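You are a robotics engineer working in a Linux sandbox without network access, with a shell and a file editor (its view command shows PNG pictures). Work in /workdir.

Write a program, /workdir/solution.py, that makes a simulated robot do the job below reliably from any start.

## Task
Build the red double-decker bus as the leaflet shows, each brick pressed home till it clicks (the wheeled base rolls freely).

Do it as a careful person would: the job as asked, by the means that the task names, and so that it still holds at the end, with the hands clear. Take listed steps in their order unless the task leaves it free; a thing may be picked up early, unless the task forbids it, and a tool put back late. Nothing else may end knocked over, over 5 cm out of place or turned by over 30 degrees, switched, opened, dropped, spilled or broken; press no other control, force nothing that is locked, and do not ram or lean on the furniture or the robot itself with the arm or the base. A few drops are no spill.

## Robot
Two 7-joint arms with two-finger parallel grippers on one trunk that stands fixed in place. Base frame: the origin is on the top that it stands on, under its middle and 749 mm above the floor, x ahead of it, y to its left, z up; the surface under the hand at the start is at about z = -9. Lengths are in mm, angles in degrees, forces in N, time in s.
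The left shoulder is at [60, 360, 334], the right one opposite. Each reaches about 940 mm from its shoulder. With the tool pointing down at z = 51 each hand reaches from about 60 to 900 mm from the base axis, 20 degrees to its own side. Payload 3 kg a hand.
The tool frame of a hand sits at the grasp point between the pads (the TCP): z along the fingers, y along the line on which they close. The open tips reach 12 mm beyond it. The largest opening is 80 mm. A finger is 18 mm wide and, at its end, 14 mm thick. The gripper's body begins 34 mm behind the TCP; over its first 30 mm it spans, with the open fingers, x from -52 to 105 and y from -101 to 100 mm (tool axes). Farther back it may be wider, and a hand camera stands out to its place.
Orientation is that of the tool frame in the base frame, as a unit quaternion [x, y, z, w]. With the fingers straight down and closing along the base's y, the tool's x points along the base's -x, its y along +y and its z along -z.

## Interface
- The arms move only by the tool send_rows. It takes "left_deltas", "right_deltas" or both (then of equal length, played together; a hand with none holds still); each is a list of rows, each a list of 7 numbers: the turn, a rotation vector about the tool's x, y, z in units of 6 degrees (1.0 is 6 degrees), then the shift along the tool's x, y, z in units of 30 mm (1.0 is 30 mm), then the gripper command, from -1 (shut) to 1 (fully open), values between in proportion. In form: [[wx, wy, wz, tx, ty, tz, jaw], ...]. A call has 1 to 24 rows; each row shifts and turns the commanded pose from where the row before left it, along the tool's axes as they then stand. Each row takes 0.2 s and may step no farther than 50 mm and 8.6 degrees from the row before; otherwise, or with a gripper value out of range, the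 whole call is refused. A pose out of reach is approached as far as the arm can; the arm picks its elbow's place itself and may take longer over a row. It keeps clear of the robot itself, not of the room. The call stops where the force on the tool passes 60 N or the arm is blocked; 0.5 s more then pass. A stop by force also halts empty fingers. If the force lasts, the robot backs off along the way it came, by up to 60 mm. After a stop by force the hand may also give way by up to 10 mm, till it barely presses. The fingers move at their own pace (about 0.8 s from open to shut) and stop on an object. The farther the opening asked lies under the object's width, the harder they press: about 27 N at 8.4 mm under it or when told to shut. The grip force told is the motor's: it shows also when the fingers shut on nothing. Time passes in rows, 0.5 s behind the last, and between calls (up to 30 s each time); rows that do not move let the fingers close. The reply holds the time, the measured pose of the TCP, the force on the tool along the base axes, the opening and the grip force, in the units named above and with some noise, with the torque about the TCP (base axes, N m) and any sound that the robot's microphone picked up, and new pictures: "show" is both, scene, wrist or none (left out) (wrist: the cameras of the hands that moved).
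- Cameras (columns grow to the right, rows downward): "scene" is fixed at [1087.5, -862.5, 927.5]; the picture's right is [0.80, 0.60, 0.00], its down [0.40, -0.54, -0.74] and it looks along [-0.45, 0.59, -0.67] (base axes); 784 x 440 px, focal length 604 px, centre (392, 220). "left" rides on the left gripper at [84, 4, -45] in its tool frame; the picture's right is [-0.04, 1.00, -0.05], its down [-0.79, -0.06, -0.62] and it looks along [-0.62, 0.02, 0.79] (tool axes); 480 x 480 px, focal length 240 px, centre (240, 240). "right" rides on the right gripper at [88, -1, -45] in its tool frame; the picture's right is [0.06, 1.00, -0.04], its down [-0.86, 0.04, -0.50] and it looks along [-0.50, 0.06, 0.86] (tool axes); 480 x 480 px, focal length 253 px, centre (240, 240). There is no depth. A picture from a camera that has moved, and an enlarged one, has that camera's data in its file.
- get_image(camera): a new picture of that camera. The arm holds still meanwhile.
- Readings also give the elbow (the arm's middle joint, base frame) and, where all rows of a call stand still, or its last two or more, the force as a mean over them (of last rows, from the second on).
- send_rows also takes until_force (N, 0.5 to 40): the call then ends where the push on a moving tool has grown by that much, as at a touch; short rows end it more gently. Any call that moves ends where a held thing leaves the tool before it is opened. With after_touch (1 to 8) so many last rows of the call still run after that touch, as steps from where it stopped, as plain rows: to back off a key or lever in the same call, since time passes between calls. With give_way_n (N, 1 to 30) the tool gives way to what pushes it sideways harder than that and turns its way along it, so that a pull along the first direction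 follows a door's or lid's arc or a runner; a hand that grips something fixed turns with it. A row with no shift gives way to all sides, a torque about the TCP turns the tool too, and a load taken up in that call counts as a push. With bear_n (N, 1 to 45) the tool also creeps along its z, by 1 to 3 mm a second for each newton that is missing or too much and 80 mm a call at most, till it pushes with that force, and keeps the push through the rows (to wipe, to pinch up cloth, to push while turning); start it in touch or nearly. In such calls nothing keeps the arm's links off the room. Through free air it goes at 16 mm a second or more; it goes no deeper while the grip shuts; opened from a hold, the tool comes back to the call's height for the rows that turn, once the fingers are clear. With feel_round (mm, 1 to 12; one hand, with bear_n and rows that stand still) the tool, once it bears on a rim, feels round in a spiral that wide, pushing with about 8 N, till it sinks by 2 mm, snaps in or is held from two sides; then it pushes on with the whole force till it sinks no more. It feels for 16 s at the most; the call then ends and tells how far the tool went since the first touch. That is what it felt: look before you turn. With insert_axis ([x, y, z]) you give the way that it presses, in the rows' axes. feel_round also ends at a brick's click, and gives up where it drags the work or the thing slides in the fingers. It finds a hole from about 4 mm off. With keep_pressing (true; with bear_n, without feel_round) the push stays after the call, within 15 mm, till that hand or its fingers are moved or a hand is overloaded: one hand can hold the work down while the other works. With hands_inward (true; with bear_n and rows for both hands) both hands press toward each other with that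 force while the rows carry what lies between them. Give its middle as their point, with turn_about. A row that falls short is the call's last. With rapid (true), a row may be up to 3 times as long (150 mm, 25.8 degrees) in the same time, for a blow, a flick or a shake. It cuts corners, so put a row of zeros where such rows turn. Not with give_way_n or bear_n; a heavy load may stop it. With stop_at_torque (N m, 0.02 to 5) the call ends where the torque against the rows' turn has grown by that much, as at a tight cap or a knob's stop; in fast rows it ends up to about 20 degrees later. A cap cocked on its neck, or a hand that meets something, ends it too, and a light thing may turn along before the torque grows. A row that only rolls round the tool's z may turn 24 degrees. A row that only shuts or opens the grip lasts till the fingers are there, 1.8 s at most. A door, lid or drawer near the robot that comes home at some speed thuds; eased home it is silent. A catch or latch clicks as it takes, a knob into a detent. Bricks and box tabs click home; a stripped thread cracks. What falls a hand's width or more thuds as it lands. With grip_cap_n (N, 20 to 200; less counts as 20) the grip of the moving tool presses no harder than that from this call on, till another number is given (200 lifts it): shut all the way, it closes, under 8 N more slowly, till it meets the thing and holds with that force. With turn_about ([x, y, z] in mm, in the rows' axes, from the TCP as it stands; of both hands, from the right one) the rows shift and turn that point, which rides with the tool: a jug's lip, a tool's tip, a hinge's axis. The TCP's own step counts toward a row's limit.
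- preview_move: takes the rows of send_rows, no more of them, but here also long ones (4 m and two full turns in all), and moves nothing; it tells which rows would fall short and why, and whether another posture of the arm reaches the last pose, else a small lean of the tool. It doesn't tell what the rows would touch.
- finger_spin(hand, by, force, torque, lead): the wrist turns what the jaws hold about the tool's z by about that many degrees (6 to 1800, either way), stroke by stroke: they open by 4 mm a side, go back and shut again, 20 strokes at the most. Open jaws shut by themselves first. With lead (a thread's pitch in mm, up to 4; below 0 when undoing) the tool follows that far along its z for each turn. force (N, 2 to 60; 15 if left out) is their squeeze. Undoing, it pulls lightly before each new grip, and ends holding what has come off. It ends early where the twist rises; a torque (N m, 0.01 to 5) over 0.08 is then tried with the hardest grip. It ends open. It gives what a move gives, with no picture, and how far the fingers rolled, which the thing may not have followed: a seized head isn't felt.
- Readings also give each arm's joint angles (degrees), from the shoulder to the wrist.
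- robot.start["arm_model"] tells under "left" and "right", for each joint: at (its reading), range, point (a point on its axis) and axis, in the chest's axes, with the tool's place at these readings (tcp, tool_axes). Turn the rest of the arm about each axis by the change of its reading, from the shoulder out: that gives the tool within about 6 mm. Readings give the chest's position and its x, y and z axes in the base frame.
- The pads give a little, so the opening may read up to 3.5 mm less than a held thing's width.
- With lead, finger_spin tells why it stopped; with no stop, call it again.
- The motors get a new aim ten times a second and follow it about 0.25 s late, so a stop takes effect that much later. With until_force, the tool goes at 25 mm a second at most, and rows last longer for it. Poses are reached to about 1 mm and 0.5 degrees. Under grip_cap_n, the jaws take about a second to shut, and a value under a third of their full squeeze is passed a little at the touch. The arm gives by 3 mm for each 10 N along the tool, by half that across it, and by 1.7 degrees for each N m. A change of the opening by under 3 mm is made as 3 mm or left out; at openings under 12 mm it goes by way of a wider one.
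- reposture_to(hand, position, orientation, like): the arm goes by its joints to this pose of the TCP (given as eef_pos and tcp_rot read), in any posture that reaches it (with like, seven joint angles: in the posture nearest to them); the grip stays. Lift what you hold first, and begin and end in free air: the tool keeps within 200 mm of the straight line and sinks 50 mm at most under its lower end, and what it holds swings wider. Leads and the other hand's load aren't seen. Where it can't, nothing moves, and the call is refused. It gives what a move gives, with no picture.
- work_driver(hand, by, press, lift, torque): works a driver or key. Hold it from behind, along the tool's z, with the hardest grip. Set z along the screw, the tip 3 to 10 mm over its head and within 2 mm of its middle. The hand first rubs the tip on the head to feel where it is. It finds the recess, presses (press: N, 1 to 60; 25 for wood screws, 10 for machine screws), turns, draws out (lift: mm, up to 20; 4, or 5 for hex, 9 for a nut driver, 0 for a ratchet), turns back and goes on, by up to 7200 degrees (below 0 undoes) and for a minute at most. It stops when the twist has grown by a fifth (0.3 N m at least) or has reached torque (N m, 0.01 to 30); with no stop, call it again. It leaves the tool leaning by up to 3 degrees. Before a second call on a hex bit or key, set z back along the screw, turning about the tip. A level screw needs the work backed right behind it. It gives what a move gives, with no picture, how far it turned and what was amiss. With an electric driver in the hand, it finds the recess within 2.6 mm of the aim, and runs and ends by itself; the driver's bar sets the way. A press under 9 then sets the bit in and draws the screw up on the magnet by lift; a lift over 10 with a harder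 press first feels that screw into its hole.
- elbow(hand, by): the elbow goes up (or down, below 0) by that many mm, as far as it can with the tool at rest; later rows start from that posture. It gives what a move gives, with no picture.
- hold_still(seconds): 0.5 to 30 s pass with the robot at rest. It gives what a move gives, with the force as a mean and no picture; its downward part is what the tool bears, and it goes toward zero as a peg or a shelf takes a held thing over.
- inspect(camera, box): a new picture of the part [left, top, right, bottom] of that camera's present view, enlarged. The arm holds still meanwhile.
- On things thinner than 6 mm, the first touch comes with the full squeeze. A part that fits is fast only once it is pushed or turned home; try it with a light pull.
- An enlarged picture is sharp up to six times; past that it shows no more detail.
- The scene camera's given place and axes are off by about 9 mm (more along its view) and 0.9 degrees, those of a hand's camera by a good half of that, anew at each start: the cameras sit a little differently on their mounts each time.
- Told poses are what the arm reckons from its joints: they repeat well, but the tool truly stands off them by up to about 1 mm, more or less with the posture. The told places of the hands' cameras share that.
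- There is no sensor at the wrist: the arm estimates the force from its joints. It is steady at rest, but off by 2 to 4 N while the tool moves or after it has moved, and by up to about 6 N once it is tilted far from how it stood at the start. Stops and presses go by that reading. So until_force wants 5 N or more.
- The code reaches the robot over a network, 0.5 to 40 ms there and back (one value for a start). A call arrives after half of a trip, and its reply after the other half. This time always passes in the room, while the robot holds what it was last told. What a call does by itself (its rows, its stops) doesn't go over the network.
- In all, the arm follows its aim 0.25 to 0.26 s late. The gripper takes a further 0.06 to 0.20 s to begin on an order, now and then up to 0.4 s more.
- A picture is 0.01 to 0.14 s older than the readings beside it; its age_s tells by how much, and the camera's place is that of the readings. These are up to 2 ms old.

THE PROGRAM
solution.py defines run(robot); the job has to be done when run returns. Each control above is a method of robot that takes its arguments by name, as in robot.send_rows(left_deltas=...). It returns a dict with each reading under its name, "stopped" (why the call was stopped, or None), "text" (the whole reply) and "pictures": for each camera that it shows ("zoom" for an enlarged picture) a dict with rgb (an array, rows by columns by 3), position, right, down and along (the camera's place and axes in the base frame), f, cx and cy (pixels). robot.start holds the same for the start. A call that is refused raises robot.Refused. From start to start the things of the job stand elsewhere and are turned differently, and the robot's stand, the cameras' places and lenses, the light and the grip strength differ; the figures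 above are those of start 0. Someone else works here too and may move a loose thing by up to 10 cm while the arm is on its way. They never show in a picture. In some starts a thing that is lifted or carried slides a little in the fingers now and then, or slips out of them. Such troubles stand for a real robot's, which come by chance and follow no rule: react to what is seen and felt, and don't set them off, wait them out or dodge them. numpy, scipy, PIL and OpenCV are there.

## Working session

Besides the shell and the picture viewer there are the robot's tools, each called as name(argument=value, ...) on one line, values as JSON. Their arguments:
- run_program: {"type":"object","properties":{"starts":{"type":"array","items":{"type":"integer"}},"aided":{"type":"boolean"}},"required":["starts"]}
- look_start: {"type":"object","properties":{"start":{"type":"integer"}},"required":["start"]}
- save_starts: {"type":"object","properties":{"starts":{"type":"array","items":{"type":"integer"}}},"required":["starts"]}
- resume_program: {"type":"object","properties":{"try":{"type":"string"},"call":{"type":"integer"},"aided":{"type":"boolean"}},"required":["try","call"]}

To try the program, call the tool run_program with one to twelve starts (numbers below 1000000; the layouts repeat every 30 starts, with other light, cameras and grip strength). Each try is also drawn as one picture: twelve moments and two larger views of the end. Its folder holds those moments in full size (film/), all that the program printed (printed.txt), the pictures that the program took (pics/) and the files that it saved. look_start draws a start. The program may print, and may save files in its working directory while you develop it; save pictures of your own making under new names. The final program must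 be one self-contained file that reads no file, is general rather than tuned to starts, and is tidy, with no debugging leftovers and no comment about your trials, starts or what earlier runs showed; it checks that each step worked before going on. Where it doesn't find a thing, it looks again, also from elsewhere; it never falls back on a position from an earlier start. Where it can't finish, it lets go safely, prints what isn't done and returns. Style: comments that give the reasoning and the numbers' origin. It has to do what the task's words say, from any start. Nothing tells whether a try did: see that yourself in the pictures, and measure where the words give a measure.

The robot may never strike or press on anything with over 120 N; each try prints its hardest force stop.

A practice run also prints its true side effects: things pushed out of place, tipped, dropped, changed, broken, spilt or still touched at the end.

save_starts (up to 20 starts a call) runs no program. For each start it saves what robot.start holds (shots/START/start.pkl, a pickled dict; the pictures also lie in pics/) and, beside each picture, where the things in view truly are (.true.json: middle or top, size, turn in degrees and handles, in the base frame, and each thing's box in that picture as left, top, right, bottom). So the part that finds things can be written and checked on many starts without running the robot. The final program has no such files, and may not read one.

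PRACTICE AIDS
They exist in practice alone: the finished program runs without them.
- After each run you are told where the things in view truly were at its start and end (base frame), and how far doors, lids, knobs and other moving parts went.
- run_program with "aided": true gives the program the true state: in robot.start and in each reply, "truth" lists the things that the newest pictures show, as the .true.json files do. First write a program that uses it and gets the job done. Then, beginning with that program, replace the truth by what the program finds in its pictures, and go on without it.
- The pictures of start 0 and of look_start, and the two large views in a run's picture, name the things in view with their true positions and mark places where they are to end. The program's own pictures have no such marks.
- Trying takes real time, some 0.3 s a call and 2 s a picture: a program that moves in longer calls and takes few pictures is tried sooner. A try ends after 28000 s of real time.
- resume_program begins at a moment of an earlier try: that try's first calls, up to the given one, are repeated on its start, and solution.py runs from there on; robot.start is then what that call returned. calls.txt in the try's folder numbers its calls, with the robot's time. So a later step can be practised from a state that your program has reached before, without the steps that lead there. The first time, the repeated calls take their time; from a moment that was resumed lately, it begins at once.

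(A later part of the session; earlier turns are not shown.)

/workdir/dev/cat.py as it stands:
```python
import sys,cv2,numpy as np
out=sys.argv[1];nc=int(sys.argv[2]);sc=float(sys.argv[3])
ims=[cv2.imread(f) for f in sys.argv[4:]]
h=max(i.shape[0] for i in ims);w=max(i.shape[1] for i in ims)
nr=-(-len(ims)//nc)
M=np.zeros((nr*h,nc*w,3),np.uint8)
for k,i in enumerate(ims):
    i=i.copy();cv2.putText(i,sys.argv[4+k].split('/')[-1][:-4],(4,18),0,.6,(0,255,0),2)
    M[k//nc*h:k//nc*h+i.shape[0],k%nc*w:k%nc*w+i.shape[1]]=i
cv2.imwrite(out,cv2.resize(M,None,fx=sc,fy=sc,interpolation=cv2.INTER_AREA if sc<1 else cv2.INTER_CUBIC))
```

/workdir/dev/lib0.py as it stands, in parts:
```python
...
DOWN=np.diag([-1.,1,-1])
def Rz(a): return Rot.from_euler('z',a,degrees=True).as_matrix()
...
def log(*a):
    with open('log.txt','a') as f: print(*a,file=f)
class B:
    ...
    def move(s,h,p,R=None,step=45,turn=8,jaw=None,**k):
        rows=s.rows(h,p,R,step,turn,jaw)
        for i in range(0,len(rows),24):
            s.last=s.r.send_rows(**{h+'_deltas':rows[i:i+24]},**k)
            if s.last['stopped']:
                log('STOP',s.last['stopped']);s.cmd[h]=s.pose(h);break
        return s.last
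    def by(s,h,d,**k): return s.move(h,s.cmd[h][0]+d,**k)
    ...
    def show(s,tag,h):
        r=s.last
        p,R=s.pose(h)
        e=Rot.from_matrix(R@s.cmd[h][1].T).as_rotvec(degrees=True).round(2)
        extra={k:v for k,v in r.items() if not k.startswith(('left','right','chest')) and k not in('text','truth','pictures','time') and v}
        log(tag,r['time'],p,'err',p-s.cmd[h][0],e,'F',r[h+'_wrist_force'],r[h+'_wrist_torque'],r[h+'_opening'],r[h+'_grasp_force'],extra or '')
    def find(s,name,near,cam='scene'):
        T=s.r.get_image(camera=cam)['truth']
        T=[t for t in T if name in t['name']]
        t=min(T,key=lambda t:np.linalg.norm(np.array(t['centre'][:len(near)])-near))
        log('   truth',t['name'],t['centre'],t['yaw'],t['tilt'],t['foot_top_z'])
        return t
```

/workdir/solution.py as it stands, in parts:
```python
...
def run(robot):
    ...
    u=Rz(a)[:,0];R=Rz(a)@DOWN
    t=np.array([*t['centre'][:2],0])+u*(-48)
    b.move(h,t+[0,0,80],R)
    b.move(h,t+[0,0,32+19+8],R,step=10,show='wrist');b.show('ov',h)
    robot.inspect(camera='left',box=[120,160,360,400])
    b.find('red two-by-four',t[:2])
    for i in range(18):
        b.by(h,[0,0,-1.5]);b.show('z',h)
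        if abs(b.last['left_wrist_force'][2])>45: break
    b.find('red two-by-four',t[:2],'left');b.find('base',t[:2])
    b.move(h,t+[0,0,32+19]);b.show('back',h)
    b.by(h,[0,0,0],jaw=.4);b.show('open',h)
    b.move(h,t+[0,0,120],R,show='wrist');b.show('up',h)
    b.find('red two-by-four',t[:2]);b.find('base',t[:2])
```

run_program(starts=[0], aided=true)

```text
start 0: the program ran to its end; ended at 48 s after 62 calls; force stops 0; side effects: none; picture: runs/007_start0/film.png
truly, at the start (base frame, mm): black wheeled base middle [528.0, -22.0, 18.0], turned 165.0 degrees; red two-by-four brick middle [531.0, 188.0, 11.0], turned -144.0 degrees; red two-by-four brick middle [368.0, -188.0, 11.0], turned -65.0 degrees; yellow two-by-two brick middle [370.0, -83.0, 11.0], turned 42.0 degrees; black two-by-two brick middle [381.0, -384.0, 11.0], turned -126.0 degrees; light blue two-by-four brick middle [410.0, 177.0, 11.0], turned -37.0 degrees; light blue two-by-four brick middle [690.0, 216.0, 11.0], turned 97.0 degrees; white two-by-three building plate middle [478.0, -379.0, 5.0], turned -92.0 degrees; white two-by-four building plate middle [557.0, -161.0, 5.0], turned -92.0 degrees; white two-by-three building plate middle [649.0, -325.0, 5.0], turned -51.0 degrees; red two-by-four brick middle [365.0, -316.0, 11.0], turned 21.0 degrees; red two-by-four brick middle [437.0, 111.0, 11.0], turned -15.0 degrees; black two-by-two brick middle [478.0, -144.0, 11.0], turned 42.0 degrees; light blue two-by-four brick middle [609.0, -213.0, 11.0], turned 43.0 degrees; red two-by-two brick middle [531.0, -302.0, 11.0], turned 132.0 degrees; light blue two-by-four brick middle [611.0, -401.0, 11.0], turned -131.0 degrees
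truly, at the end (base frame, mm): black wheeled base middle [528.0, -22.0, 18.0], turned 165.0 degrees; red two-by-four brick middle [531.0, 188.0, 11.0], turned -144.0 degrees; red two-by-four brick middle [368.0, -188.0, 11.0], turned -65.0 degrees; yellow two-by-two brick middle [370.0, -83.0, 11.0], turned 42.0 degrees; black two-by-two brick middle [381.0, -384.0, 11.0], turned -126.0 degrees; light blue two-by-four brick middle [410.0, 177.0, 11.0], turned -37.0 degrees; light blue two-by-four brick middle [690.0, 216.0, 11.0], turned 97.0 degrees; white two-by-three building plate middle [478.0, -379.0, 5.0], turned -92.0 degrees; white two-by-four building plate middle [557.0, -161.0, 5.0], turned -92.0 degrees; white two-by-three building plate middle [649.0, -325.0, 5.0], turned -51.0 degrees; red two-by-four brick middle [365.0, -316.0, 11.0], turned 21.0 degrees; red two-by-four brick middle [482.0, -12.0, 47.0], turned -16.0 degrees; black two-by-two brick middle [478.0, -144.0, 11.0], turned 42.0 degrees; light blue two-by-four brick middle [609.0, -213.0, 11.0], turned 43.0 degrees; red two-by-two brick middle [531.0, -302.0, 11.0], turned 132.0 degrees; light blue two-by-four brick middle [611.0, -401.0, 11.0], turned -131.0 degrees
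```

```bash
cd /workdir; d=$(ls -d runs/*|tail -1); echo $d; cut -c1-400 $d/log.txt; python3 dev/cat.py dev/v.png 3 1 $(ls $d/pics/*.png | grep -v -e 000_ -e scene)
```

```text
runs/007_start0
a 1.9 [436.1 110.6  79.9] err [-0.9 -0.4 -0.1] [ 0.03  0.23 -0.17] F [-0.9, -0.8, 1.1] [0.17, -0.06, 0.06] 56.1 0.1 
[ 0.5  -0.53  2.56] 2.6 [437.3 110.3  82.6] err [-0.2  -0.17  0.04] [ 0.03  0.23 -0.06] F [-0.8, -0.7, 0.5] [0.11, -0.01, -0.01] 56.1 0.1 
[ 0.42 -2.14  1.45] 3.3 [437.7 108.1  84.6] err [-0.22 -0.23  0.59] [ 0.03  0.23 -0.17] F [-0.8, -1.0, 0.2] [0.07, 0.03, 0.06] 56.1 0.1 
[ 5.22  3.79 -2.81] 4.1 [442.5 112.2  81.4] err [-0.64  0.08  0.21] [-0.08  0.24 -0.17] F [-0.5, -1.3, -0.6] [0.1, -0.12, 0.01] 56.1 0.0 
[-5.06 -2.49  0.17] 4.8 [437.7 109.9  81.5] err [-0.38  0.28  0.14] [ 0.03  0.23 -0.06] F [0.3, -1.3, 0.1] [0.19, 0.06, 0.03] 56.1 0.1 
[-9.3  -0.88 -4.98] 5.5 [428.3 108.6  76.7] err [-0.48 -0.15  0.33] [ 0.03  0.23 -0.17] F [0.7, -0.9, 0.7] [0.23, 0.16, 0.03] 56.1 0.1 
[-2.93 -2.18 -1.27] 6.2 [426.  106.9  75.1] err [ 0.15  0.33 -0.01] [ 0.03  0.23 -0.06] F [0.0, -1.9, 1.1] [0.41, 0.11, 0.09] 56.1 0.1 
[ 1.65  4.17 -0.51] 7.0 [426.9 110.7  75.1] err [-0.59 -0.04  0.5 ] [-0.08  0.24 -0.17] F [-0.1, -1.7, 0.9] [0.19, 0.03, 0.07] 56.1 0.0 
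[ 1.37 -0.67  0.35] 7.7 [429.  110.1  75.2] err [0.14 0.02 0.25] [ 0.03  0.23 -0.06] F [-0.6, -1.1, 0.7] [0.18, 0.02, -0.07] 56.1 0.0 
[ 0.9   0.09 -0.74] 8.4 [428.9 110.1  75.1] err [-0.86 -0.07  0.9 ] [ 0.03  0.23 -0.06] F [-0.5, -1.2, 0.7] [0.18, 0.03, -0.07] 56.1 0.0 
[-0.92 -0.46  0.22] 9.2 [428.9 110.1  75.2] err [0.06 0.39 0.78] [ 0.03  0.23 -0.06] F [-0.6, -1.2, 0.7] [0.19, 0.03, -0.07] 56.1 0.0 
[-1.01 -0.21 -0.16] 9.9 [427.5 109.5  74.9] err [-0.33 -0.    0.64] [ 0.03  0.23 -0.06] F [-0.5, -0.4, 0.1] [0.07, -0.05, -0.07] 56.1 0.1 
[0.54 0.21 0.36] 10.6 [427.5 109.6  74.9] err [-0.87 -0.12  0.28] [ 0.03  0.23 -0.06] F [-0.4, -0.3, -0.2] [0.06, -0.05, -0.07] 56.1 0.1 
[-0.65 -0.13  0.78] 11.3 [427.6 109.3  75.8] err [-0.12 -0.29  0.4 ] [ 0.03  0.23 -0.17] F [-0.1, 0.2, 0.0] [-0.01, -0.07, -0.09] 56.1 0.0 
[ 1.49 -1.26  1.51] 12.1 [428.9 107.6  76.9] err [-0.31 -0.73 -0.02] [-0.08  0.24 -0.17] F [-0.6, -0.2, 0.2] [0.02, -0.08, -0.1] 56.1 0.0 
dn 14.1 [437.1 110.5  80.6] err [ 0.1 -0.5  0.6] [-0.08  0.24 -0.06] F [0.1, -1.2, 0.7] [0.23, 0.13, 0.11] 56.1 0.0 
dn 16.2 [437.2 111.   80. ] err [0. 0. 0.] [-0.08  0.24 -0.06] F [-0.4, -0.7, 0.5] [0.11, 0.14, 0.11] 56.1 0.0 
dn 18.2 [437.2 110.6  80.5] err [-0.2 -0.4  0.5] [-0.08  0.24 -0.17] F [-0.5, -0.9, 1.3] [0.2, 0.0, 0.07] 56.1 0.0 
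dn 20.3 [437.7 111.2  80.3] err [0.1 0.2 0.3] [-0.08  0.24 -0.17] F [-0.9, 0.4, 1.1] [-0.03, -0.12, 0.18] 56.1 0.1 
dn 22.3 [437.7 111.   80.4] err [-0.1  0.   0.4] [-0.08  0.24 -0.17] F [-0.7, -0.5, 0.8] [0.12, -0.12, 0.15] 56.1 0.1 
dn 24.4 [437.9 111.3  80.5] err [-0.1  0.3  0.5] [ 0.03  0.23 -0.17] F [-0.3, -0.7, 0.7] [0.03, -0.05, 0.15] 56.1 0.2 
   truth red two-by-four brick [437.0, 111.0, 11.0] -15.0 0 [0.0, 23.0]
dn 26.5 [437.  110.8  18.8] err [ 0.  -0.2 -0.2] [ 0.03  0.23 -0.17] F [-0.4, -1.1, 1.9] [0.33, -0.02, 0.23] 56.1 0.0 
grip 28.1 [437.1 110.8  18.9] err [ 0.1 -0.2 -0.1] [ 0.03  0.23 -0.17] F [-0.4, -0.9, 1.9] [0.31, -0.02, 0.22] 31.0 27.3 
up 29.2 [437.  111.   79.1] err [0.  0.  0.1] [-0.08  0.24 -0.17] F [0.2, -0.5, 1.3] [0.12, 0.18, -0.15] 31.0 26.7 
   truth black wheeled base [528.0, -22.0, 18.0] 165.0 0 [0.0, 36.0]
ov 31.5 [481.5  -9.7  58.7] err [-0.14 -0.12 -0.3 ] [-0.08  0.24 -0.17] F [0.0, -0.8, 0.9] [0.2, 0.16, 0.03] 31.0 27.0 
   truth red two-by-four brick [481.0, -11.0, 51.0] -16.0 0 [39.0, 63.0]
z 32.3 [481.3  -9.5  57.7] err [-0.34  0.08  0.2 ] [-0.08  0.24 -0.17] F [-0.2, -1.1, 1.0] [0.23, 0.05, 0.03] 31.0 27.0 
z 33.0 [481.4  -9.6  56.2] err [-0.24 -0.02  0.2 ] [-0.08  0.24 -0.17] F [-0.8, -0.7, 0.5] [0.04, -0.02, 0.02] 31.0 27.0 
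z 33.8 [481.7  -9.6  55.3] err [ 0.06 -0.02  0.8 ] [ 0.03  0.23 -0.17] F [-0.6, -1.0, 2.6] [0.15, 0.04, 0.0] 31.0 26.8 
z 34.5 [482.   -9.8  55.3] err [ 0.36 -0.22  2.3 ] [ 0.03  0.23 -0.17] F [-0.3, -1.0, 5.2] [0.15, 0.03, 0.01] 31.0 26.9 
z 35.2 [482.9  -9.9  55.2] err [ 1.26 -0.32  3.7 ] [ 0.13  0.1  -0.17] F [-0.1, 0.2, 9.9] [0.09, 0.17, 0.0] 31.0 27.2 
z 36.0 [482.8 -10.   55.2] err [ 1.16 -0.42  5.2 ] [ 0.24  0.08 -0.17] F [-0.7, 1.6, 13.0] [0.38, 0.12, -0.03] 31.0 27.0 
z 36.7 [483.7 -10.5  55. ] err [ 2.06 -0.92  6.5 ] [ 0.24  0.08 -0.17] F [0.0, 0.2, 13.1] [0.34, -0.21, -0.02] 31.0 26.8 
z 37.4 [484.  -10.7  55. ] err [ 2.36 -1.12  8.  ] [ 0.24  0.08 -0.17] F [-0.3, 0.1, 18.9] [0.29, 0.26, 0.14] 31.0 27.3 
z 38.1 [484.3 -10.8  55.3] err [ 2.66 -1.22  9.8 ] [ 0.24  0.08 -0.17] F [0.5, 0.8, 20.7] [0.35, -0.54, 0.07] 31.0 27.6 
z 38.9 [483.7 -10.6  55.2] err [ 2.06 -1.02 11.2 ] [ 0.24  0.08 -0.17] F [0.0, 0.4, 24.3] [0.56, 0.3, 0.07] 31.0 27.1 
z 39.6 [484.6 -11.   55.1] err [ 2.96 -1.42 12.6 ] [ 0.24  0.08 -0.17] F [0.4, 0.6, 29.4] [0.61, 0.45, 0.08] 31.0 26.2 
z 40.3 [485.1 -11.2  55. ] err [ 3.46 -1.62 14.  ] [ 0.21 -0.14 -0.17] F [0.9, 3.3, 31.7] [0.09, 0.41, 0.0] 31.0 26.8 
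z 41.0 [485.9 -11.5  55.2] err [ 4.26 -1.92 15.7 ] [-0.06 -0.45 -0.17] F [0.1, 2.4, 38.8] [0.21, 0.3, -0.07] 31.0 27.0 
z 41.8 [486.2 -11.6  55.2] err [ 4.56 -2.02 17.2 ] [-0.17 -0.44 -0.17] F [0.2, 2.6, 38.3] [0.55, 0.09, -0.26] 31.0 26.5 
z 42.5 [486.1 -11.6  55.1] err [ 4.46 -2.02 18.6 ] [-0.19 -0.55 -0.17] F [0.1, 4.9, 36.7] [-0.03, -0.2, -0.06] 31.0 26.4 
z 43.2 [487.  -11.6  54.8] err [ 5.36 -2.02 19.8 ] [-0.43 -0.64 -0.17] F [0.6, 3.0, 42.9] [0.68, -0.01, -0.01] 31.0 27.4 
z 44.0 [487.6 -12.2  54.8] err [ 5.96 -2.62 21.3 ] [-0.45 -0.75 -0.17] F [1.8, 5.1, 44.8] [-0.05, 0.11, -0.08] 31.0 27.3 
z 44.7 [487.8 -12.3  54.7] err [ 6.16 -2.72 22.7 ] [-0.46 -0.86 -0.17] F [1.5, 4.9, 48.7] [0.18, -0.22, 0.04] 31.0 26.8 
   truth red two-by-four brick [488.0, -13.0, 47.0] -16.0 0 [35.0, 59.0]
   truth black wheeled base [534.0, -24.0, 18.0] 165.0 0 [0.0, 36.0]
back 45.5 [482.2 -10.5  54.8] err [ 0.56 -0.92  3.8 ] [-0.17 -0.44 -0.29] F [-0.4, -0.7, 9.3] [0.15, -0.22, 0.04] 31.0 27.3 
open 47.0 [482.3 -10.6  54.7] err [ 0.66 -1.02  3.7 ] [-0.17 -0.44 -0.17] F [-0.5, -0.6, 0.1] [0.21, -0.12, 0.05] 56.1 0.1 
up 48.0 [480.7  -9.  119.9] err [-0.94  0.58 -0.1 ] [ 0.21 -0.14 -0.29] F [-1.5, -0.5, 1.0] [0.17, -0.05, -0.09] 56.1 0.0 
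   truth red two-by-four brick [482.0, -12.0, 47.0] -16.0 0 [35.0, 59.0]
   truth black wheeled base [528.0, -22.0, 18.0] 165.0 0 [0.0, 36.0]
```

View /workdir/dev/v.png

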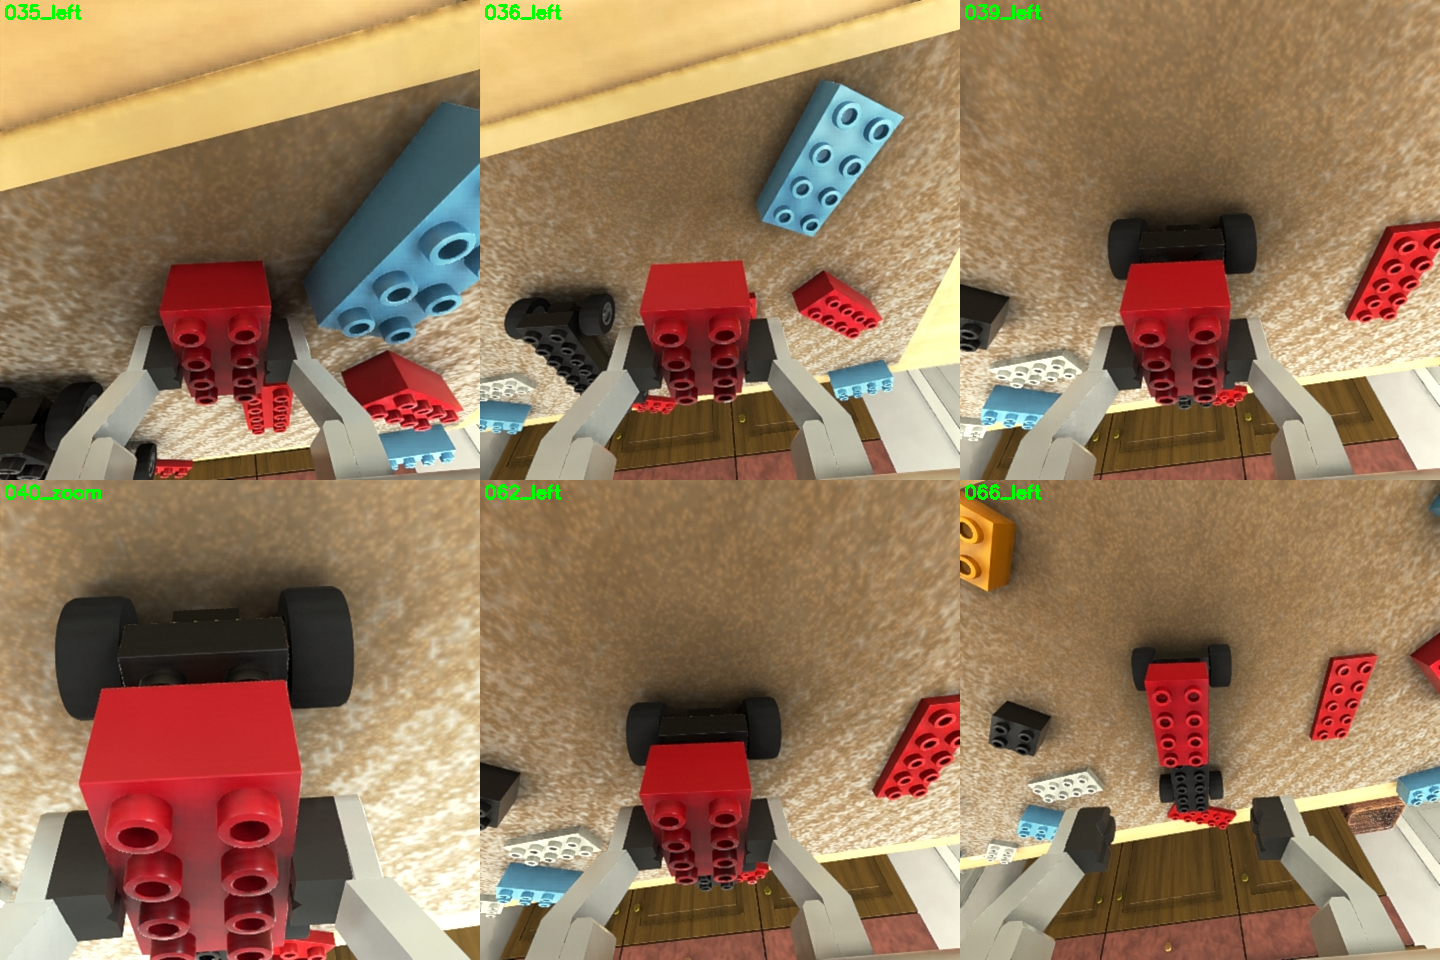

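```bash
cd /workdir; sed -n 33,39p runs/007_start0/calls.txt; cat dev/lib0.py > solution.py; cat >> solution.py <<'E'
def run(robot):
    b=B(robot)
    h='left'
    R=Rz(-15)@DOWN
    u=Rz(-15)[:,0];v=Rz(-15)[:,1]
    t=np.array([528,-22,0])+u*(-48)
    for dv in [0.5,1,1.5,2,2.5,3,3.5]:
        b.move(h,t+v*dv+[0,0,59],R);b.show('ov %.1f'%dv,h)
        b.move(h,t+v*dv+[0,0,53.5],R,step=1.5);b.show('  dn',h)
        b.find('red two-by-four',t[:2]);b.find('base',t[:2])
        b.move(h,t+v*dv+[0,0,62],R,step=3)
    dv=1.8
    b.move(h,t+v*dv+[0,0,58],R);b.show('ov %.1f'%dv,h)
    for i in range(18):
        b.by(h,[0,0,-1.5]);b.show('z',h)
        if abs(b.last['left_wrist_force'][2])>45: break
    b.find('red two-by-four',t[:2],'left');b.find('base',t[:2])
    b.move(h,t+v*dv+[0,0,32+19]);b.show('back',h)
    b.by(h,[0,0,0],jaw=.4);b.show('open',h)
    b.move(h,t+[0,0,120],R,show='wrist');b.show('up',h)
    b.find('red two-by-four',t[:2]);b.find('base',t[:2])
E
```

```text
33 29.3 s get_image
34 30.4 s send_rows
35 31.5 s send_rows
36 31.6 s inspect
37 31.6 s get_image
38 32.3 s send_rows
39 33.0 s send_rows
```

resume_program(try="007_start0", call=35, aided=true)

```text
start 0: the program ran to its end; ended at 69 s after 57 calls; force stops 0; side effects: none; picture: runs/008_start0/film.png
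truly, at the start (base frame, mm): black wheeled base middle [528.0, -22.0, 18.0], turned 165.0 degrees; red two-by-four brick middle [531.0, 188.0, 11.0], turned -144.0 degrees; red two-by-four brick middle [368.0, -188.0, 11.0], turned -65.0 degrees; yellow two-by-two brick middle [370.0, -83.0, 11.0], turned 42.0 degrees; black two-by-two brick middle [381.0, -384.0, 11.0], turned -126.0 degrees; light blue two-by-four brick middle [410.0, 177.0, 11.0], turned -37.0 degrees; light blue two-by-four brick middle [690.0, 216.0, 11.0], turned 97.0 degrees; white two-by-three building plate middle [478.0, -379.0, 5.0], turned -92.0 degrees; white two-by-four building plate middle [557.0, -161.0, 5.0], turned -92.0 degrees; white two-by-three building plate middle [649.0, -325.0, 5.0], turned -51.0 degrees; red two-by-four brick middle [365.0, -316.0, 11.0], turned 21.0 degrees; red two-by-four brick middle [437.0, 111.0, 11.0], turned -15.0 degrees; black two-by-two brick middle [478.0, -144.0, 11.0], turned 42.0 degrees; light blue two-by-four brick middle [609.0, -213.0, 11.0], turned 43.0 degrees; red two-by-two brick middle [531.0, -302.0, 11.0], turned 132.0 degrees; light blue two-by-four brick middle [611.0, -401.0, 11.0], turned -131.0 degrees
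truly, at the end (base frame, mm): black wheeled base middle [527.0, -21.0, 18.0], turned 165.0 degrees; red two-by-four brick middle [531.0, 188.0, 11.0], turned -144.0 degrees; red two-by-four brick middle [368.0, -188.0, 11.0], turned -65.0 degrees; yellow two-by-two brick middle [370.0, -83.0, 11.0], turned 42.0 degrees; black two-by-two brick middle [381.0, -384.0, 11.0], turned -126.0 degrees; light blue two-by-four brick middle [410.0, 177.0, 11.0], turned -37.0 degrees; light blue two-by-four brick middle [690.0, 216.0, 11.0], turned 97.0 degrees; white two-by-three building plate middle [478.0, -379.0, 5.0], turned -92.0 degrees; white two-by-four building plate middle [557.0, -161.0, 5.0], turned -92.0 degrees; white two-by-three building plate middle [649.0, -325.0, 5.0], turned -51.0 degrees; red two-by-four brick middle [365.0, -316.0, 11.0], turned 21.0 degrees; red two-by-four brick middle [484.0, -10.0, 47.0], turned -15.0 degrees; black two-by-two brick middle [478.0, -144.0, 11.0], turned 42.0 degrees; light blue two-by-four brick middle [609.0, -213.0, 11.0], turned 43.0 degrees; red two-by-two brick middle [531.0, -302.0, 11.0], turned 132.0 degrees; light blue two-by-four brick middle [611.0, -401.0, 11.0], turned -131.0 degrees
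```

```bash
cd /workdir; d=$(ls -d runs/*|tail -1); echo $d; cut -c1-400 $d/log.txt
```

```text
runs/008_start0
ov 0.5 32.3 [482.   -8.8  58.6] err [ 0.24  0.29 -0.4 ] [ 0.33 -0.16  0.3 ] F [-0.4, -1.3, 0.6] [0.2, 0.01, -0.01] 31.0 27.0 
  dn 33.6 [482.3  -9.2  55.4] err [ 0.54 -0.11  1.9 ] [ 0.34 -0.04  0.3 ] F [0.4, 0.0, 5.3] [0.1, 0.16, -0.02] 31.0 27.8 
   truth red two-by-four brick [482.0, -10.0, 47.0] -15.0 0 [36.0, 59.0]
   truth black wheeled base [528.0, -22.0, 18.0] 165.0 0 [-1.0, 37.0]
ov 1.0 35.5 [481.9  -8.8  58.4] err [ 0.01 -0.19 -0.6 ] [ 0.33 -0.16  0.3 ] F [-1.1, -0.5, -0.1] [0.0, -0.08, 0.03] 31.0 27.1 
  dn 36.9 [482.4  -8.6  55.2] err [0.51 0.01 1.7 ] [ 0.23 -0.03  0.3 ] F [-0.7, -1.7, 5.1] [0.08, 0.17, 0.08] 31.0 27.0 
   truth red two-by-four brick [482.0, -10.0, 47.0] -15.0 0 [36.0, 59.0]
   truth black wheeled base [528.0, -22.0, 18.0] 165.0 0 [-1.0, 37.0]
ov 1.5 38.8 [481.7  -8.4  58.3] err [-0.32 -0.27 -0.7 ] [ 0.33 -0.16  0.3 ] F [-0.6, -1.1, -0.1] [0.31, 0.0, 0.04] 31.0 27.2 
  dn 40.1 [481.9  -8.3  55.3] err [-0.12 -0.17  1.8 ] [ 0.23 -0.03  0.3 ] F [-0.5, -1.7, 4.7] [0.13, 0.18, 0.05] 31.0 26.8 
   truth red two-by-four brick [482.0, -9.0, 47.0] -15.0 0 [36.0, 59.0]
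   truth black wheeled base [527.0, -21.0, 18.0] 165.0 0 [-1.0, 37.0]
ov 2.0 42.0 [482.2  -6.9  58.4] err [ 0.05  0.74 -0.6 ] [ 0.33 -0.16  0.3 ] F [-0.4, -0.5, 0.2] [-0.01, -0.05, -0.04] 31.0 26.9 
  dn 43.4 [483.   -7.8  55.3] err [ 0.85 -0.16  1.8 ] [ 0.23 -0.03  0.18] F [-0.1, -0.5, 5.1] [0.05, 0.21, 0.0] 31.0 26.2 
   truth red two-by-four brick [483.0, -9.0, 47.0] -15.0 0 [36.0, 59.0]
   truth black wheeled base [527.0, -22.0, 18.0] 165.0 0 [-1.0, 36.0]
ov 2.5 45.3 [482.2  -7.1  57.9] err [-0.08  0.06 -1.1 ] [ 0.21 -0.14  0.3 ] F [0.0, -0.2, 0.5] [0.03, 0.04, -0.09] 31.0 27.3 
  dn 46.6 [483.   -7.2  55.7] err [ 0.72 -0.04  2.2 ] [ 0.08 -0.24  0.3 ] F [-0.5, 0.2, 9.8] [0.24, 0.13, 0.04] 30.7 26.6 
   truth red two-by-four brick [483.0, -8.0, 47.0] -15.0 0 [36.0, 59.0]
   truth black wheeled base [526.0, -21.0, 18.0] 165.0 0 [0.0, 36.0]
ov 3.0 48.5 [482.2  -6.5  58.5] err [-0.21  0.18 -0.5 ] [ 0.21 -0.14  0.3 ] F [0.2, -0.3, 0.3] [0.1, 0.13, 0.0] 30.7 26.9 
  dn 49.9 [483.3  -7.   55.9] err [ 0.89 -0.32  2.4 ] [ 0.2  -0.26  0.3 ] F [0.6, 0.3, 6.4] [0.06, 0.01, -0.04] 30.7 27.2 
   truth red two-by-four brick [483.0, -8.0, 47.0] -15.0 0 [36.0, 59.0]
   truth black wheeled base [527.0, -21.0, 18.0] 165.0 0 [0.0, 36.0]
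ov 3.5 51.8 [482.4  -6.6  57.8] err [-0.14 -0.4  -1.2 ] [ 0.21 -0.14  0.3 ] F [-0.4, -0.5, 1.7] [0.24, 0.1, 0.09] 30.7 27.3 
  dn 53.1 [483.3  -6.8  55.9] err [ 0.76 -0.6   2.4 ] [ 0.2  -0.26  0.3 ] F [-0.7, -0.2, 14.6] [0.3, 0.09, 0.03] 30.7 27.5 
   truth red two-by-four brick [483.0, -8.0, 47.0] -15.0 0 [36.0, 59.0]
   truth black wheeled base [527.0, -21.0, 18.0] 165.0 0 [0.0, 36.0]
ov 1.8 55.0 [482.5  -8.   56.9] err [ 0.4  -0.16 -1.1 ] [ 0.21 -0.14  0.3 ] F [0.0, -2.3, 0.1] [0.25, 0.0, 0.15] 30.7 27.0 
z 55.8 [482.3  -7.5  56.1] err [ 0.2   0.34 -0.4 ] [ 0.2  -0.26  0.3 ] F [-0.2, -1.5, 2.6] [0.21, -0.07, 0.11] 30.7 27.3 
z 56.5 [482.5  -7.7  56.1] err [0.4  0.14 1.1 ] [ 0.2  -0.26  0.3 ] F [0.6, -0.6, 6.8] [0.29, 0.12, 0.04] 30.7 27.2 
z 57.2 [483.4  -8.1  55.9] err [ 1.3  -0.26  2.4 ] [ 0.33 -0.16  0.3 ] F [-0.9, -0.6, 9.3] [0.22, -0.08, 0.05] 30.7 26.1 
z 58.0 [483.4  -8.2  55.9] err [ 1.3  -0.36  3.9 ] [ 0.33 -0.16  0.3 ] F [-0.3, 4.7, 15.3] [-0.04, -0.29, 0.06] 30.7 26.7 
z 58.7 [483.7  -8.4  55.9] err [ 1.6  -0.56  5.4 ] [ 0.33 -0.16  0.3 ] F [-0.1, 1.2, 16.3] [0.21, 0.45, 0.11] 30.7 27.5 
z 59.4 [483.9  -8.6  55.9] err [ 1.8  -0.76  6.9 ] [ 0.2  -0.26  0.3 ] F [0.3, 0.5, 18.2] [0.34, 0.3, 0.22] 30.7 26.8 
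z 60.1 [484.2  -8.8  56. ] err [ 2.1  -0.96  8.5 ] [ 0.21 -0.14  0.3 ] F [0.3, 1.7, 24.3] [0.33, 0.35, -0.07] 30.7 27.1 
z 60.9 [484.9  -9.   56. ] err [ 2.8  -1.16 10.  ] [ 0.21 -0.14  0.3 ] F [-0.2, 3.6, 21.3] [0.07, -0.57, 0.06] 30.7 27.2 
z 61.6 [485.4  -9.3  55.9] err [ 3.3  -1.46 11.4 ] [ 0.18 -0.37  0.3 ] F [0.2, 4.7, 31.9] [0.25, 0.54, -0.24] 31.0 27.0 
z 62.3 [485.8  -9.4  55.9] err [ 3.7  -1.56 12.9 ] [ 0.17 -0.48  0.3 ] F [-0.8, 1.3, 27.3] [0.15, -0.73, 0.05] 31.0 26.6 
z 63.0 [487.1  -9.9  55.7] err [ 5.   -2.06 14.2 ] [ 0.02 -0.7   0.18] F [-0.5, 1.7, 34.7] [0.43, -0.13, -0.02] 31.0 27.0 
z 63.8 [486.6  -9.8  55.7] err [ 4.5  -1.96 15.7 ] [ 0.12 -0.82  0.18] F [0.8, 4.5, 37.8] [0.17, 0.26, 0.01] 31.0 27.3 
z 64.5 [487.6 -10.1  55.8] err [ 5.5  -2.26 17.3 ] [ 0.11 -0.94  0.3 ] F [1.3, 1.5, 41.7] [0.7, 0.49, -0.17] 31.0 27.0 
z 65.2 [487.6 -10.   55.8] err [ 5.5  -2.16 18.8 ] [-0.02 -1.04  0.3 ] F [1.1, 2.3, 45.3] [0.49, 0.35, -0.14] 31.0 27.0 
   truth red two-by-four brick [488.0, -11.0, 47.0] -15.0 0 [36.0, 59.0]
   truth black wheeled base [532.0, -22.0, 18.0] 165.0 0 [0.0, 36.0]
back 66.0 [483.8  -8.9  55.7] err [ 1.7  -1.06  4.7 ] [-0.01 -0.92  0.18] F [0.0, -0.2, 13.2] [0.0, -0.27, 0.04] 31.0 27.3 
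open 67.5 [483.8  -8.9  55.6] err [ 1.7  -1.06  4.6 ] [-0.12 -0.91  0.3 ] F [0.2, -0.8, 0.9] [0.03, 0.16, 0.03] 56.1 0.0 
up 68.6 [481.4  -8.9 118.5] err [-0.24  0.68 -1.5 ] [-0.04 -0.34  0.3 ] F [-0.9, -0.2, 0.9] [0.01, -0.04, -0.01] 56.1 0.0 
   truth red two-by-four brick [484.0, -10.0, 47.0] -15.0 0 [36.0, 59.0]
   truth black wheeled base [527.0, -21.0, 18.0] 165.0 0 [0.0, 36.0]
```

```bash
cd /workdir; cat dev/lib0.py > solution.py; cat >> solution.py <<'E'
def run(robot):
    b=B(robot)
    h='left'
    R=Rz(-15)@DOWN
    u=Rz(-15)[:,0];v=Rz(-15)[:,1]
    t=np.array([528,-22,0])+u*(-48.6)
    dv=1.3
    b.move(h,t+v*dv+[0,0,58],R);b.show('ov %.1f'%dv,h)
    for i in range(18):
        b.by(h,[0,0,-1.5]);b.show('z',h)
        if abs(b.last['left_wrist_force'][2])>45: break
    b.find('red two-by-four',t[:2],'left');b.find('base',t[:2])
    robot.inspect(camera='left',box=[120,160,360,400])
    b.move(h,t+v*dv+[0,0,32+22]);b.show('back',h)
    b.last=robot.send_rows(left_deltas=[[0,0,0,0,0,0,-1]]*3,bear_n=35,feel_round=3);b.show('feel',h)
    log(b.last['text'][-600:])
    b.find('red two-by-four',t[:2],'left');b.find('base',t[:2])
    b.by(h,[0,0,0],jaw=.4);b.show('open',h)
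    b.move(h,t+[0,0,120],R,show='wrist');b.show('up',h)
    b.find('red two-by-four',t[:2]);b.find('base',t[:2])
E
```

```text
(no output)
```

resume_program(try="007_start0", call=35, aided=true)

```text
start 0: the program ran to its end; ended at 68 s after 30 calls; force stops 0; side effects: none; picture: runs/009_start0/film.png
truly, at the start (base frame, mm): black wheeled base middle [528.0, -22.0, 18.0], turned 165.0 degrees; red two-by-four brick middle [531.0, 188.0, 11.0], turned -144.0 degrees; red two-by-four brick middle [368.0, -188.0, 11.0], turned -65.0 degrees; yellow two-by-two brick middle [370.0, -83.0, 11.0], turned 42.0 degrees; black two-by-two brick middle [381.0, -384.0, 11.0], turned -126.0 degrees; light blue two-by-four brick middle [410.0, 177.0, 11.0], turned -37.0 degrees; light blue two-by-four brick middle [690.0, 216.0, 11.0], turned 97.0 degrees; white two-by-three building plate middle [478.0, -379.0, 5.0], turned -92.0 degrees; white two-by-four building plate middle [557.0, -161.0, 5.0], turned -92.0 degrees; white two-by-three building plate middle [649.0, -325.0, 5.0], turned -51.0 degrees; red two-by-four brick middle [365.0, -316.0, 11.0], turned 21.0 degrees; red two-by-four brick middle [437.0, 111.0, 11.0], turned -15.0 degrees; black two-by-two brick middle [478.0, -144.0, 11.0], turned 42.0 degrees; light blue two-by-four brick middle [609.0, -213.0, 11.0], turned 43.0 degrees; red two-by-two brick middle [531.0, -302.0, 11.0], turned 132.0 degrees; light blue two-by-four brick middle [611.0, -401.0, 11.0], turned -131.0 degrees
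truly, at the end (base frame, mm): black wheeled base middle [528.0, -26.0, 18.0], turned 164.0 degrees; red two-by-four brick middle [531.0, 188.0, 11.0], turned -144.0 degrees; red two-by-four brick middle [368.0, -188.0, 11.0], turned -65.0 degrees; yellow two-by-two brick middle [370.0, -83.0, 11.0], turned 42.0 degrees; black two-by-two brick middle [381.0, -384.0, 11.0], turned -126.0 degrees; light blue two-by-four brick middle [410.0, 177.0, 11.0], turned -37.0 degrees; light blue two-by-four brick middle [690.0, 216.0, 11.0], turned 97.0 degrees; white two-by-three building plate middle [478.0, -379.0, 5.0], turned -92.0 degrees; white two-by-four building plate middle [557.0, -161.0, 5.0], turned -92.0 degrees; white two-by-three building plate middle [649.0, -325.0, 5.0], turned -51.0 degrees; red two-by-four brick middle [365.0, -316.0, 11.0], turned 21.0 degrees; red two-by-four brick middle [482.0, -12.0, 43.0], turned -16.0 degrees; black two-by-two brick middle [478.0, -144.0, 11.0], turned 42.0 degrees; light blue two-by-four brick middle [609.0, -213.0, 11.0], turned 43.0 degrees; red two-by-two brick middle [531.0, -302.0, 11.0], turned 132.0 degrees; light blue two-by-four brick middle [611.0, -401.0, 11.0], turned -131.0 degrees
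```

```bash
cd /workdir; d=$(ls -d runs/*|tail -1); echo $d; cut -c1-400 $d/log.txt
```

```text
runs/009_start0
ov 1.3 32.3 [481.3  -8.   57.6] err [-0.09  0.17 -0.4 ] [ 0.33 -0.16  0.3 ] F [0.0, -1.2, 0.2] [0.19, 0.02, 0.03] 31.0 27.0 
z 33.0 [481.7  -8.4  56.5] err [ 0.31 -0.23  0.  ] [ 0.33 -0.16  0.3 ] F [-0.7, -0.8, 0.4] [0.02, -0.02, 0.0] 31.0 27.8 
z 33.7 [481.5  -8.3  55.6] err [ 0.11 -0.13  0.6 ] [ 0.33 -0.16  0.3 ] F [-0.7, -1.0, 0.8] [0.06, -0.04, 0.02] 31.0 26.9 
z 34.4 [481.7  -8.2  54.5] err [ 0.31 -0.03  1.  ] [ 0.33 -0.16  0.3 ] F [-0.3, -1.0, 3.1] [0.06, 0.0, -0.02] 31.0 27.1 
z 35.2 [482.   -8.3  54.3] err [ 0.61 -0.13  2.3 ] [ 0.2  -0.26  0.3 ] F [0.2, -0.5, 5.3] [0.06, 0.06, -0.04] 31.0 26.7 
z 35.9 [482.5  -8.6  54.3] err [ 1.11 -0.43  3.8 ] [ 0.2  -0.26  0.3 ] F [-0.2, -1.1, 9.1] [0.14, 0.02, -0.01] 31.0 27.0 
z 36.6 [482.5  -8.7  54.2] err [ 1.11 -0.53  5.2 ] [ 0.18 -0.37  0.3 ] F [0.0, 0.7, 11.4] [0.2, 0.04, -0.01] 31.0 26.7 
z 37.4 [483.   -8.8  54.1] err [ 1.61 -0.63  6.6 ] [ 0.18 -0.37  0.3 ] F [-0.1, 1.1, 13.8] [0.21, -0.02, 0.0] 31.0 26.7 
z 38.1 [483.9  -8.8  53.7] err [ 2.51 -0.63  7.7 ] [ 0.15 -0.6   0.3 ] F [0.3, 1.7, 17.1] [0.32, 0.0, -0.03] 31.0 27.2 
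z 38.8 [483.5  -8.8  51.6] err [ 2.11 -0.63  7.1 ] [ 0.18 -0.37  0.3 ] F [0.4, 1.9, 15.7] [0.41, 0.18, 0.0] 31.0 27.3 
z 39.5 [483.7  -8.8  51.5] err [ 2.31 -0.63  8.5 ] [ 0.2  -0.26  0.3 ] F [0.0, 0.8, 16.8] [0.27, -0.06, 0.08] 31.0 26.6 
z 40.3 [483.9  -8.9  51.4] err [ 2.51 -0.73  9.9 ] [ 0.1  -0.13  0.3 ] F [0.0, 1.9, 22.1] [0.19, 0.38, 0.08] 31.0 27.2 {'heard': 'click'}
z 41.0 [484.4  -8.8  51.3] err [ 3.01 -0.63 11.3 ] [0.   0.   0.18] F [0.6, 2.3, 24.0] [0.09, 0.38, -0.03] 31.0 27.3 
z 41.7 [484.4  -8.8  51.2] err [ 3.01 -0.63 12.7 ] [0.   0.   0.18] F [0.8, 3.4, 25.8] [0.32, 0.33, -0.29] 31.0 27.0 
z 42.4 [485.4  -9.1  51. ] err [ 4.01 -0.93 14.  ] [-0.04 -0.34  0.3 ] F [1.3, 5.3, 30.8] [-0.15, 0.52, -0.05] 31.0 26.9 
z 43.2 [485.9  -9.5  50.8] err [ 4.51 -1.33 15.3 ] [ 0.04 -0.58  0.3 ] F [1.4, 4.5, 34.2] [0.56, 0.52, -0.08] 31.0 26.8 
z 43.9 [487.   -9.8  50.9] err [ 5.61 -1.63 16.9 ] [ 0.01 -0.81  0.3 ] F [0.6, 3.7, 35.7] [0.54, -0.39, 0.21] 31.0 27.0 
z 44.6 [486.6  -9.7  50.8] err [ 5.21 -1.53 18.3 ] [ 0.11 -0.94  0.3 ] F [1.4, 5.4, 40.6] [0.12, 0.33, -0.43] 31.0 26.9 
z 45.4 [487.5  -9.9  50.7] err [ 6.11 -1.73 19.7 ] [ 0.09 -1.05  0.3 ] F [0.5, 5.3, 44.3] [-0.08, 0.23, -0.2] 31.0 27.1 
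   truth red two-by-four brick [487.0, -11.0, 43.0] -15.0 0 [31.0, 55.0]
   truth black wheeled base [534.0, -23.0, 18.0] 165.0 0 [0.0, 36.0]
back 46.9 [481.5  -7.4  54.3] err [0.11 0.77 0.3 ] [ 0.21 -0.14  0.3 ] F [0.0, -1.3, -0.6] [0.08, 0.18, 0.06] 31.0 27.2 
feel 64.3 [481.9 -11.3  50.6] err [ 0.51 -3.13 -3.4 ] [ 0.05 -0.47 -0.98] F [0.8, 0.5, 5.5] [0.1, -0.29, 0.15] 31.0 27.0 {'the left tool went since the first touch': [-1.2, -3.3, -0.1]}
.8]
left_elbow: [296.1, 287.1, 548.0]
right_eef_pos: [478.8, -361.8, 322.0]
right_tcp_rot: [0.0, 1.0, 0.0, 0.0]
right_wrist_force: [-0.2, -0.5, -0.1]
right_mean force: [-0.24, -0.6, -0.13]
right_wrist_torque: [0.06, -0.11, 0.03]
right_opening: 80.0
right_grasp_force: 0.0
right_joint angles: [-0.6, -21.7, 0.4, 143.0, 0.1, 58.7, -0.3]
right_elbow: [20.0, -359.0, 657.8]
left joints allow a turn about the tool's z of: [280.0, -130.0]
the left tool went since the first touch: [-1.2, -3.3, -0.1]
chest position: [0.1, -0.2, 333.9]
chest axes: [[1.0, 0.0, 0.0001], [0.0, 1.0, 0.0], [-0.0001, 0.0, 1.0]]
   truth red two-by-four brick [482.0, -12.0, 43.0] -16.0 0 [32.0, 55.0]
   truth black wheeled base [528.0, -26.0, 18.0] 164.0 0 [-1.0, 36.0]
open 66.4 [481.7 -11.4  49.4] err [ 0.31 -3.23 -4.6 ] [ 0.05 -0.47 -0.06] F [0.6, -2.3, 0.5] [0.32, 0.18, 0.01] 56.1 0.1 
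up 67.5 [480.3 -12.6 112.4] err [-0.76 -3.18 -7.6 ] [ 0.05 -0.47 -0.06] F [0.6, -0.8, 0.6] [0.01, 0.25, 0.0] 56.1 0.0 
   truth red two-by-four brick [482.0, -12.0, 43.0] -16.0 0 [31.0, 55.0]
   truth black wheeled base [528.0, -26.0, 18.0] 164.0 0 [0.0, 36.0]
```

save_starts(starts=[43,73,103,1003,50023,40,70,100,130,44,74,104])

```text
shots/43: start.pkl, pics/000_scene.true.json, pics/000_right.true.json, pics/000_left.true.json
shots/73: start.pkl, pics/000_scene.true.json, pics/000_right.true.json, pics/000_left.true.json
shots/103: start.pkl, pics/000_scene.true.json, pics/000_right.true.json, pics/000_left.true.json
shots/1003: start.pkl, pics/000_scene.true.json, pics/000_right.true.json, pics/000_left.true.json
shots/50023: start.pkl, pics/000_scene.true.json, pics/000_right.true.json, pics/000_left.true.json
shots/40: start.pkl, pics/000_scene.true.json, pics/000_right.true.json, pics/000_left.true.json
shots/70: start.pkl, pics/000_scene.true.json, pics/000_right.true.json, pics/000_left.true.json
shots/100: start.pkl, pics/000_scene.true.json, pics/000_right.true.json, pics/000_left.true.json
shots/130: start.pkl, pics/000_scene.true.json, pics/000_right.true.json, pics/000_left.true.json
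shots/44: start.pkl, pics/000_scene.true.json, pics/000_right.true.json, pics/000_left.true.json
shots/74: start.pkl, pics/000_scene.true.json, pics/000_right.true.json, pics/000_left.true.json
shots/104: start.pkl, pics/000_scene.true.json, pics/000_right.true.json, pics/000_left.true.json
```

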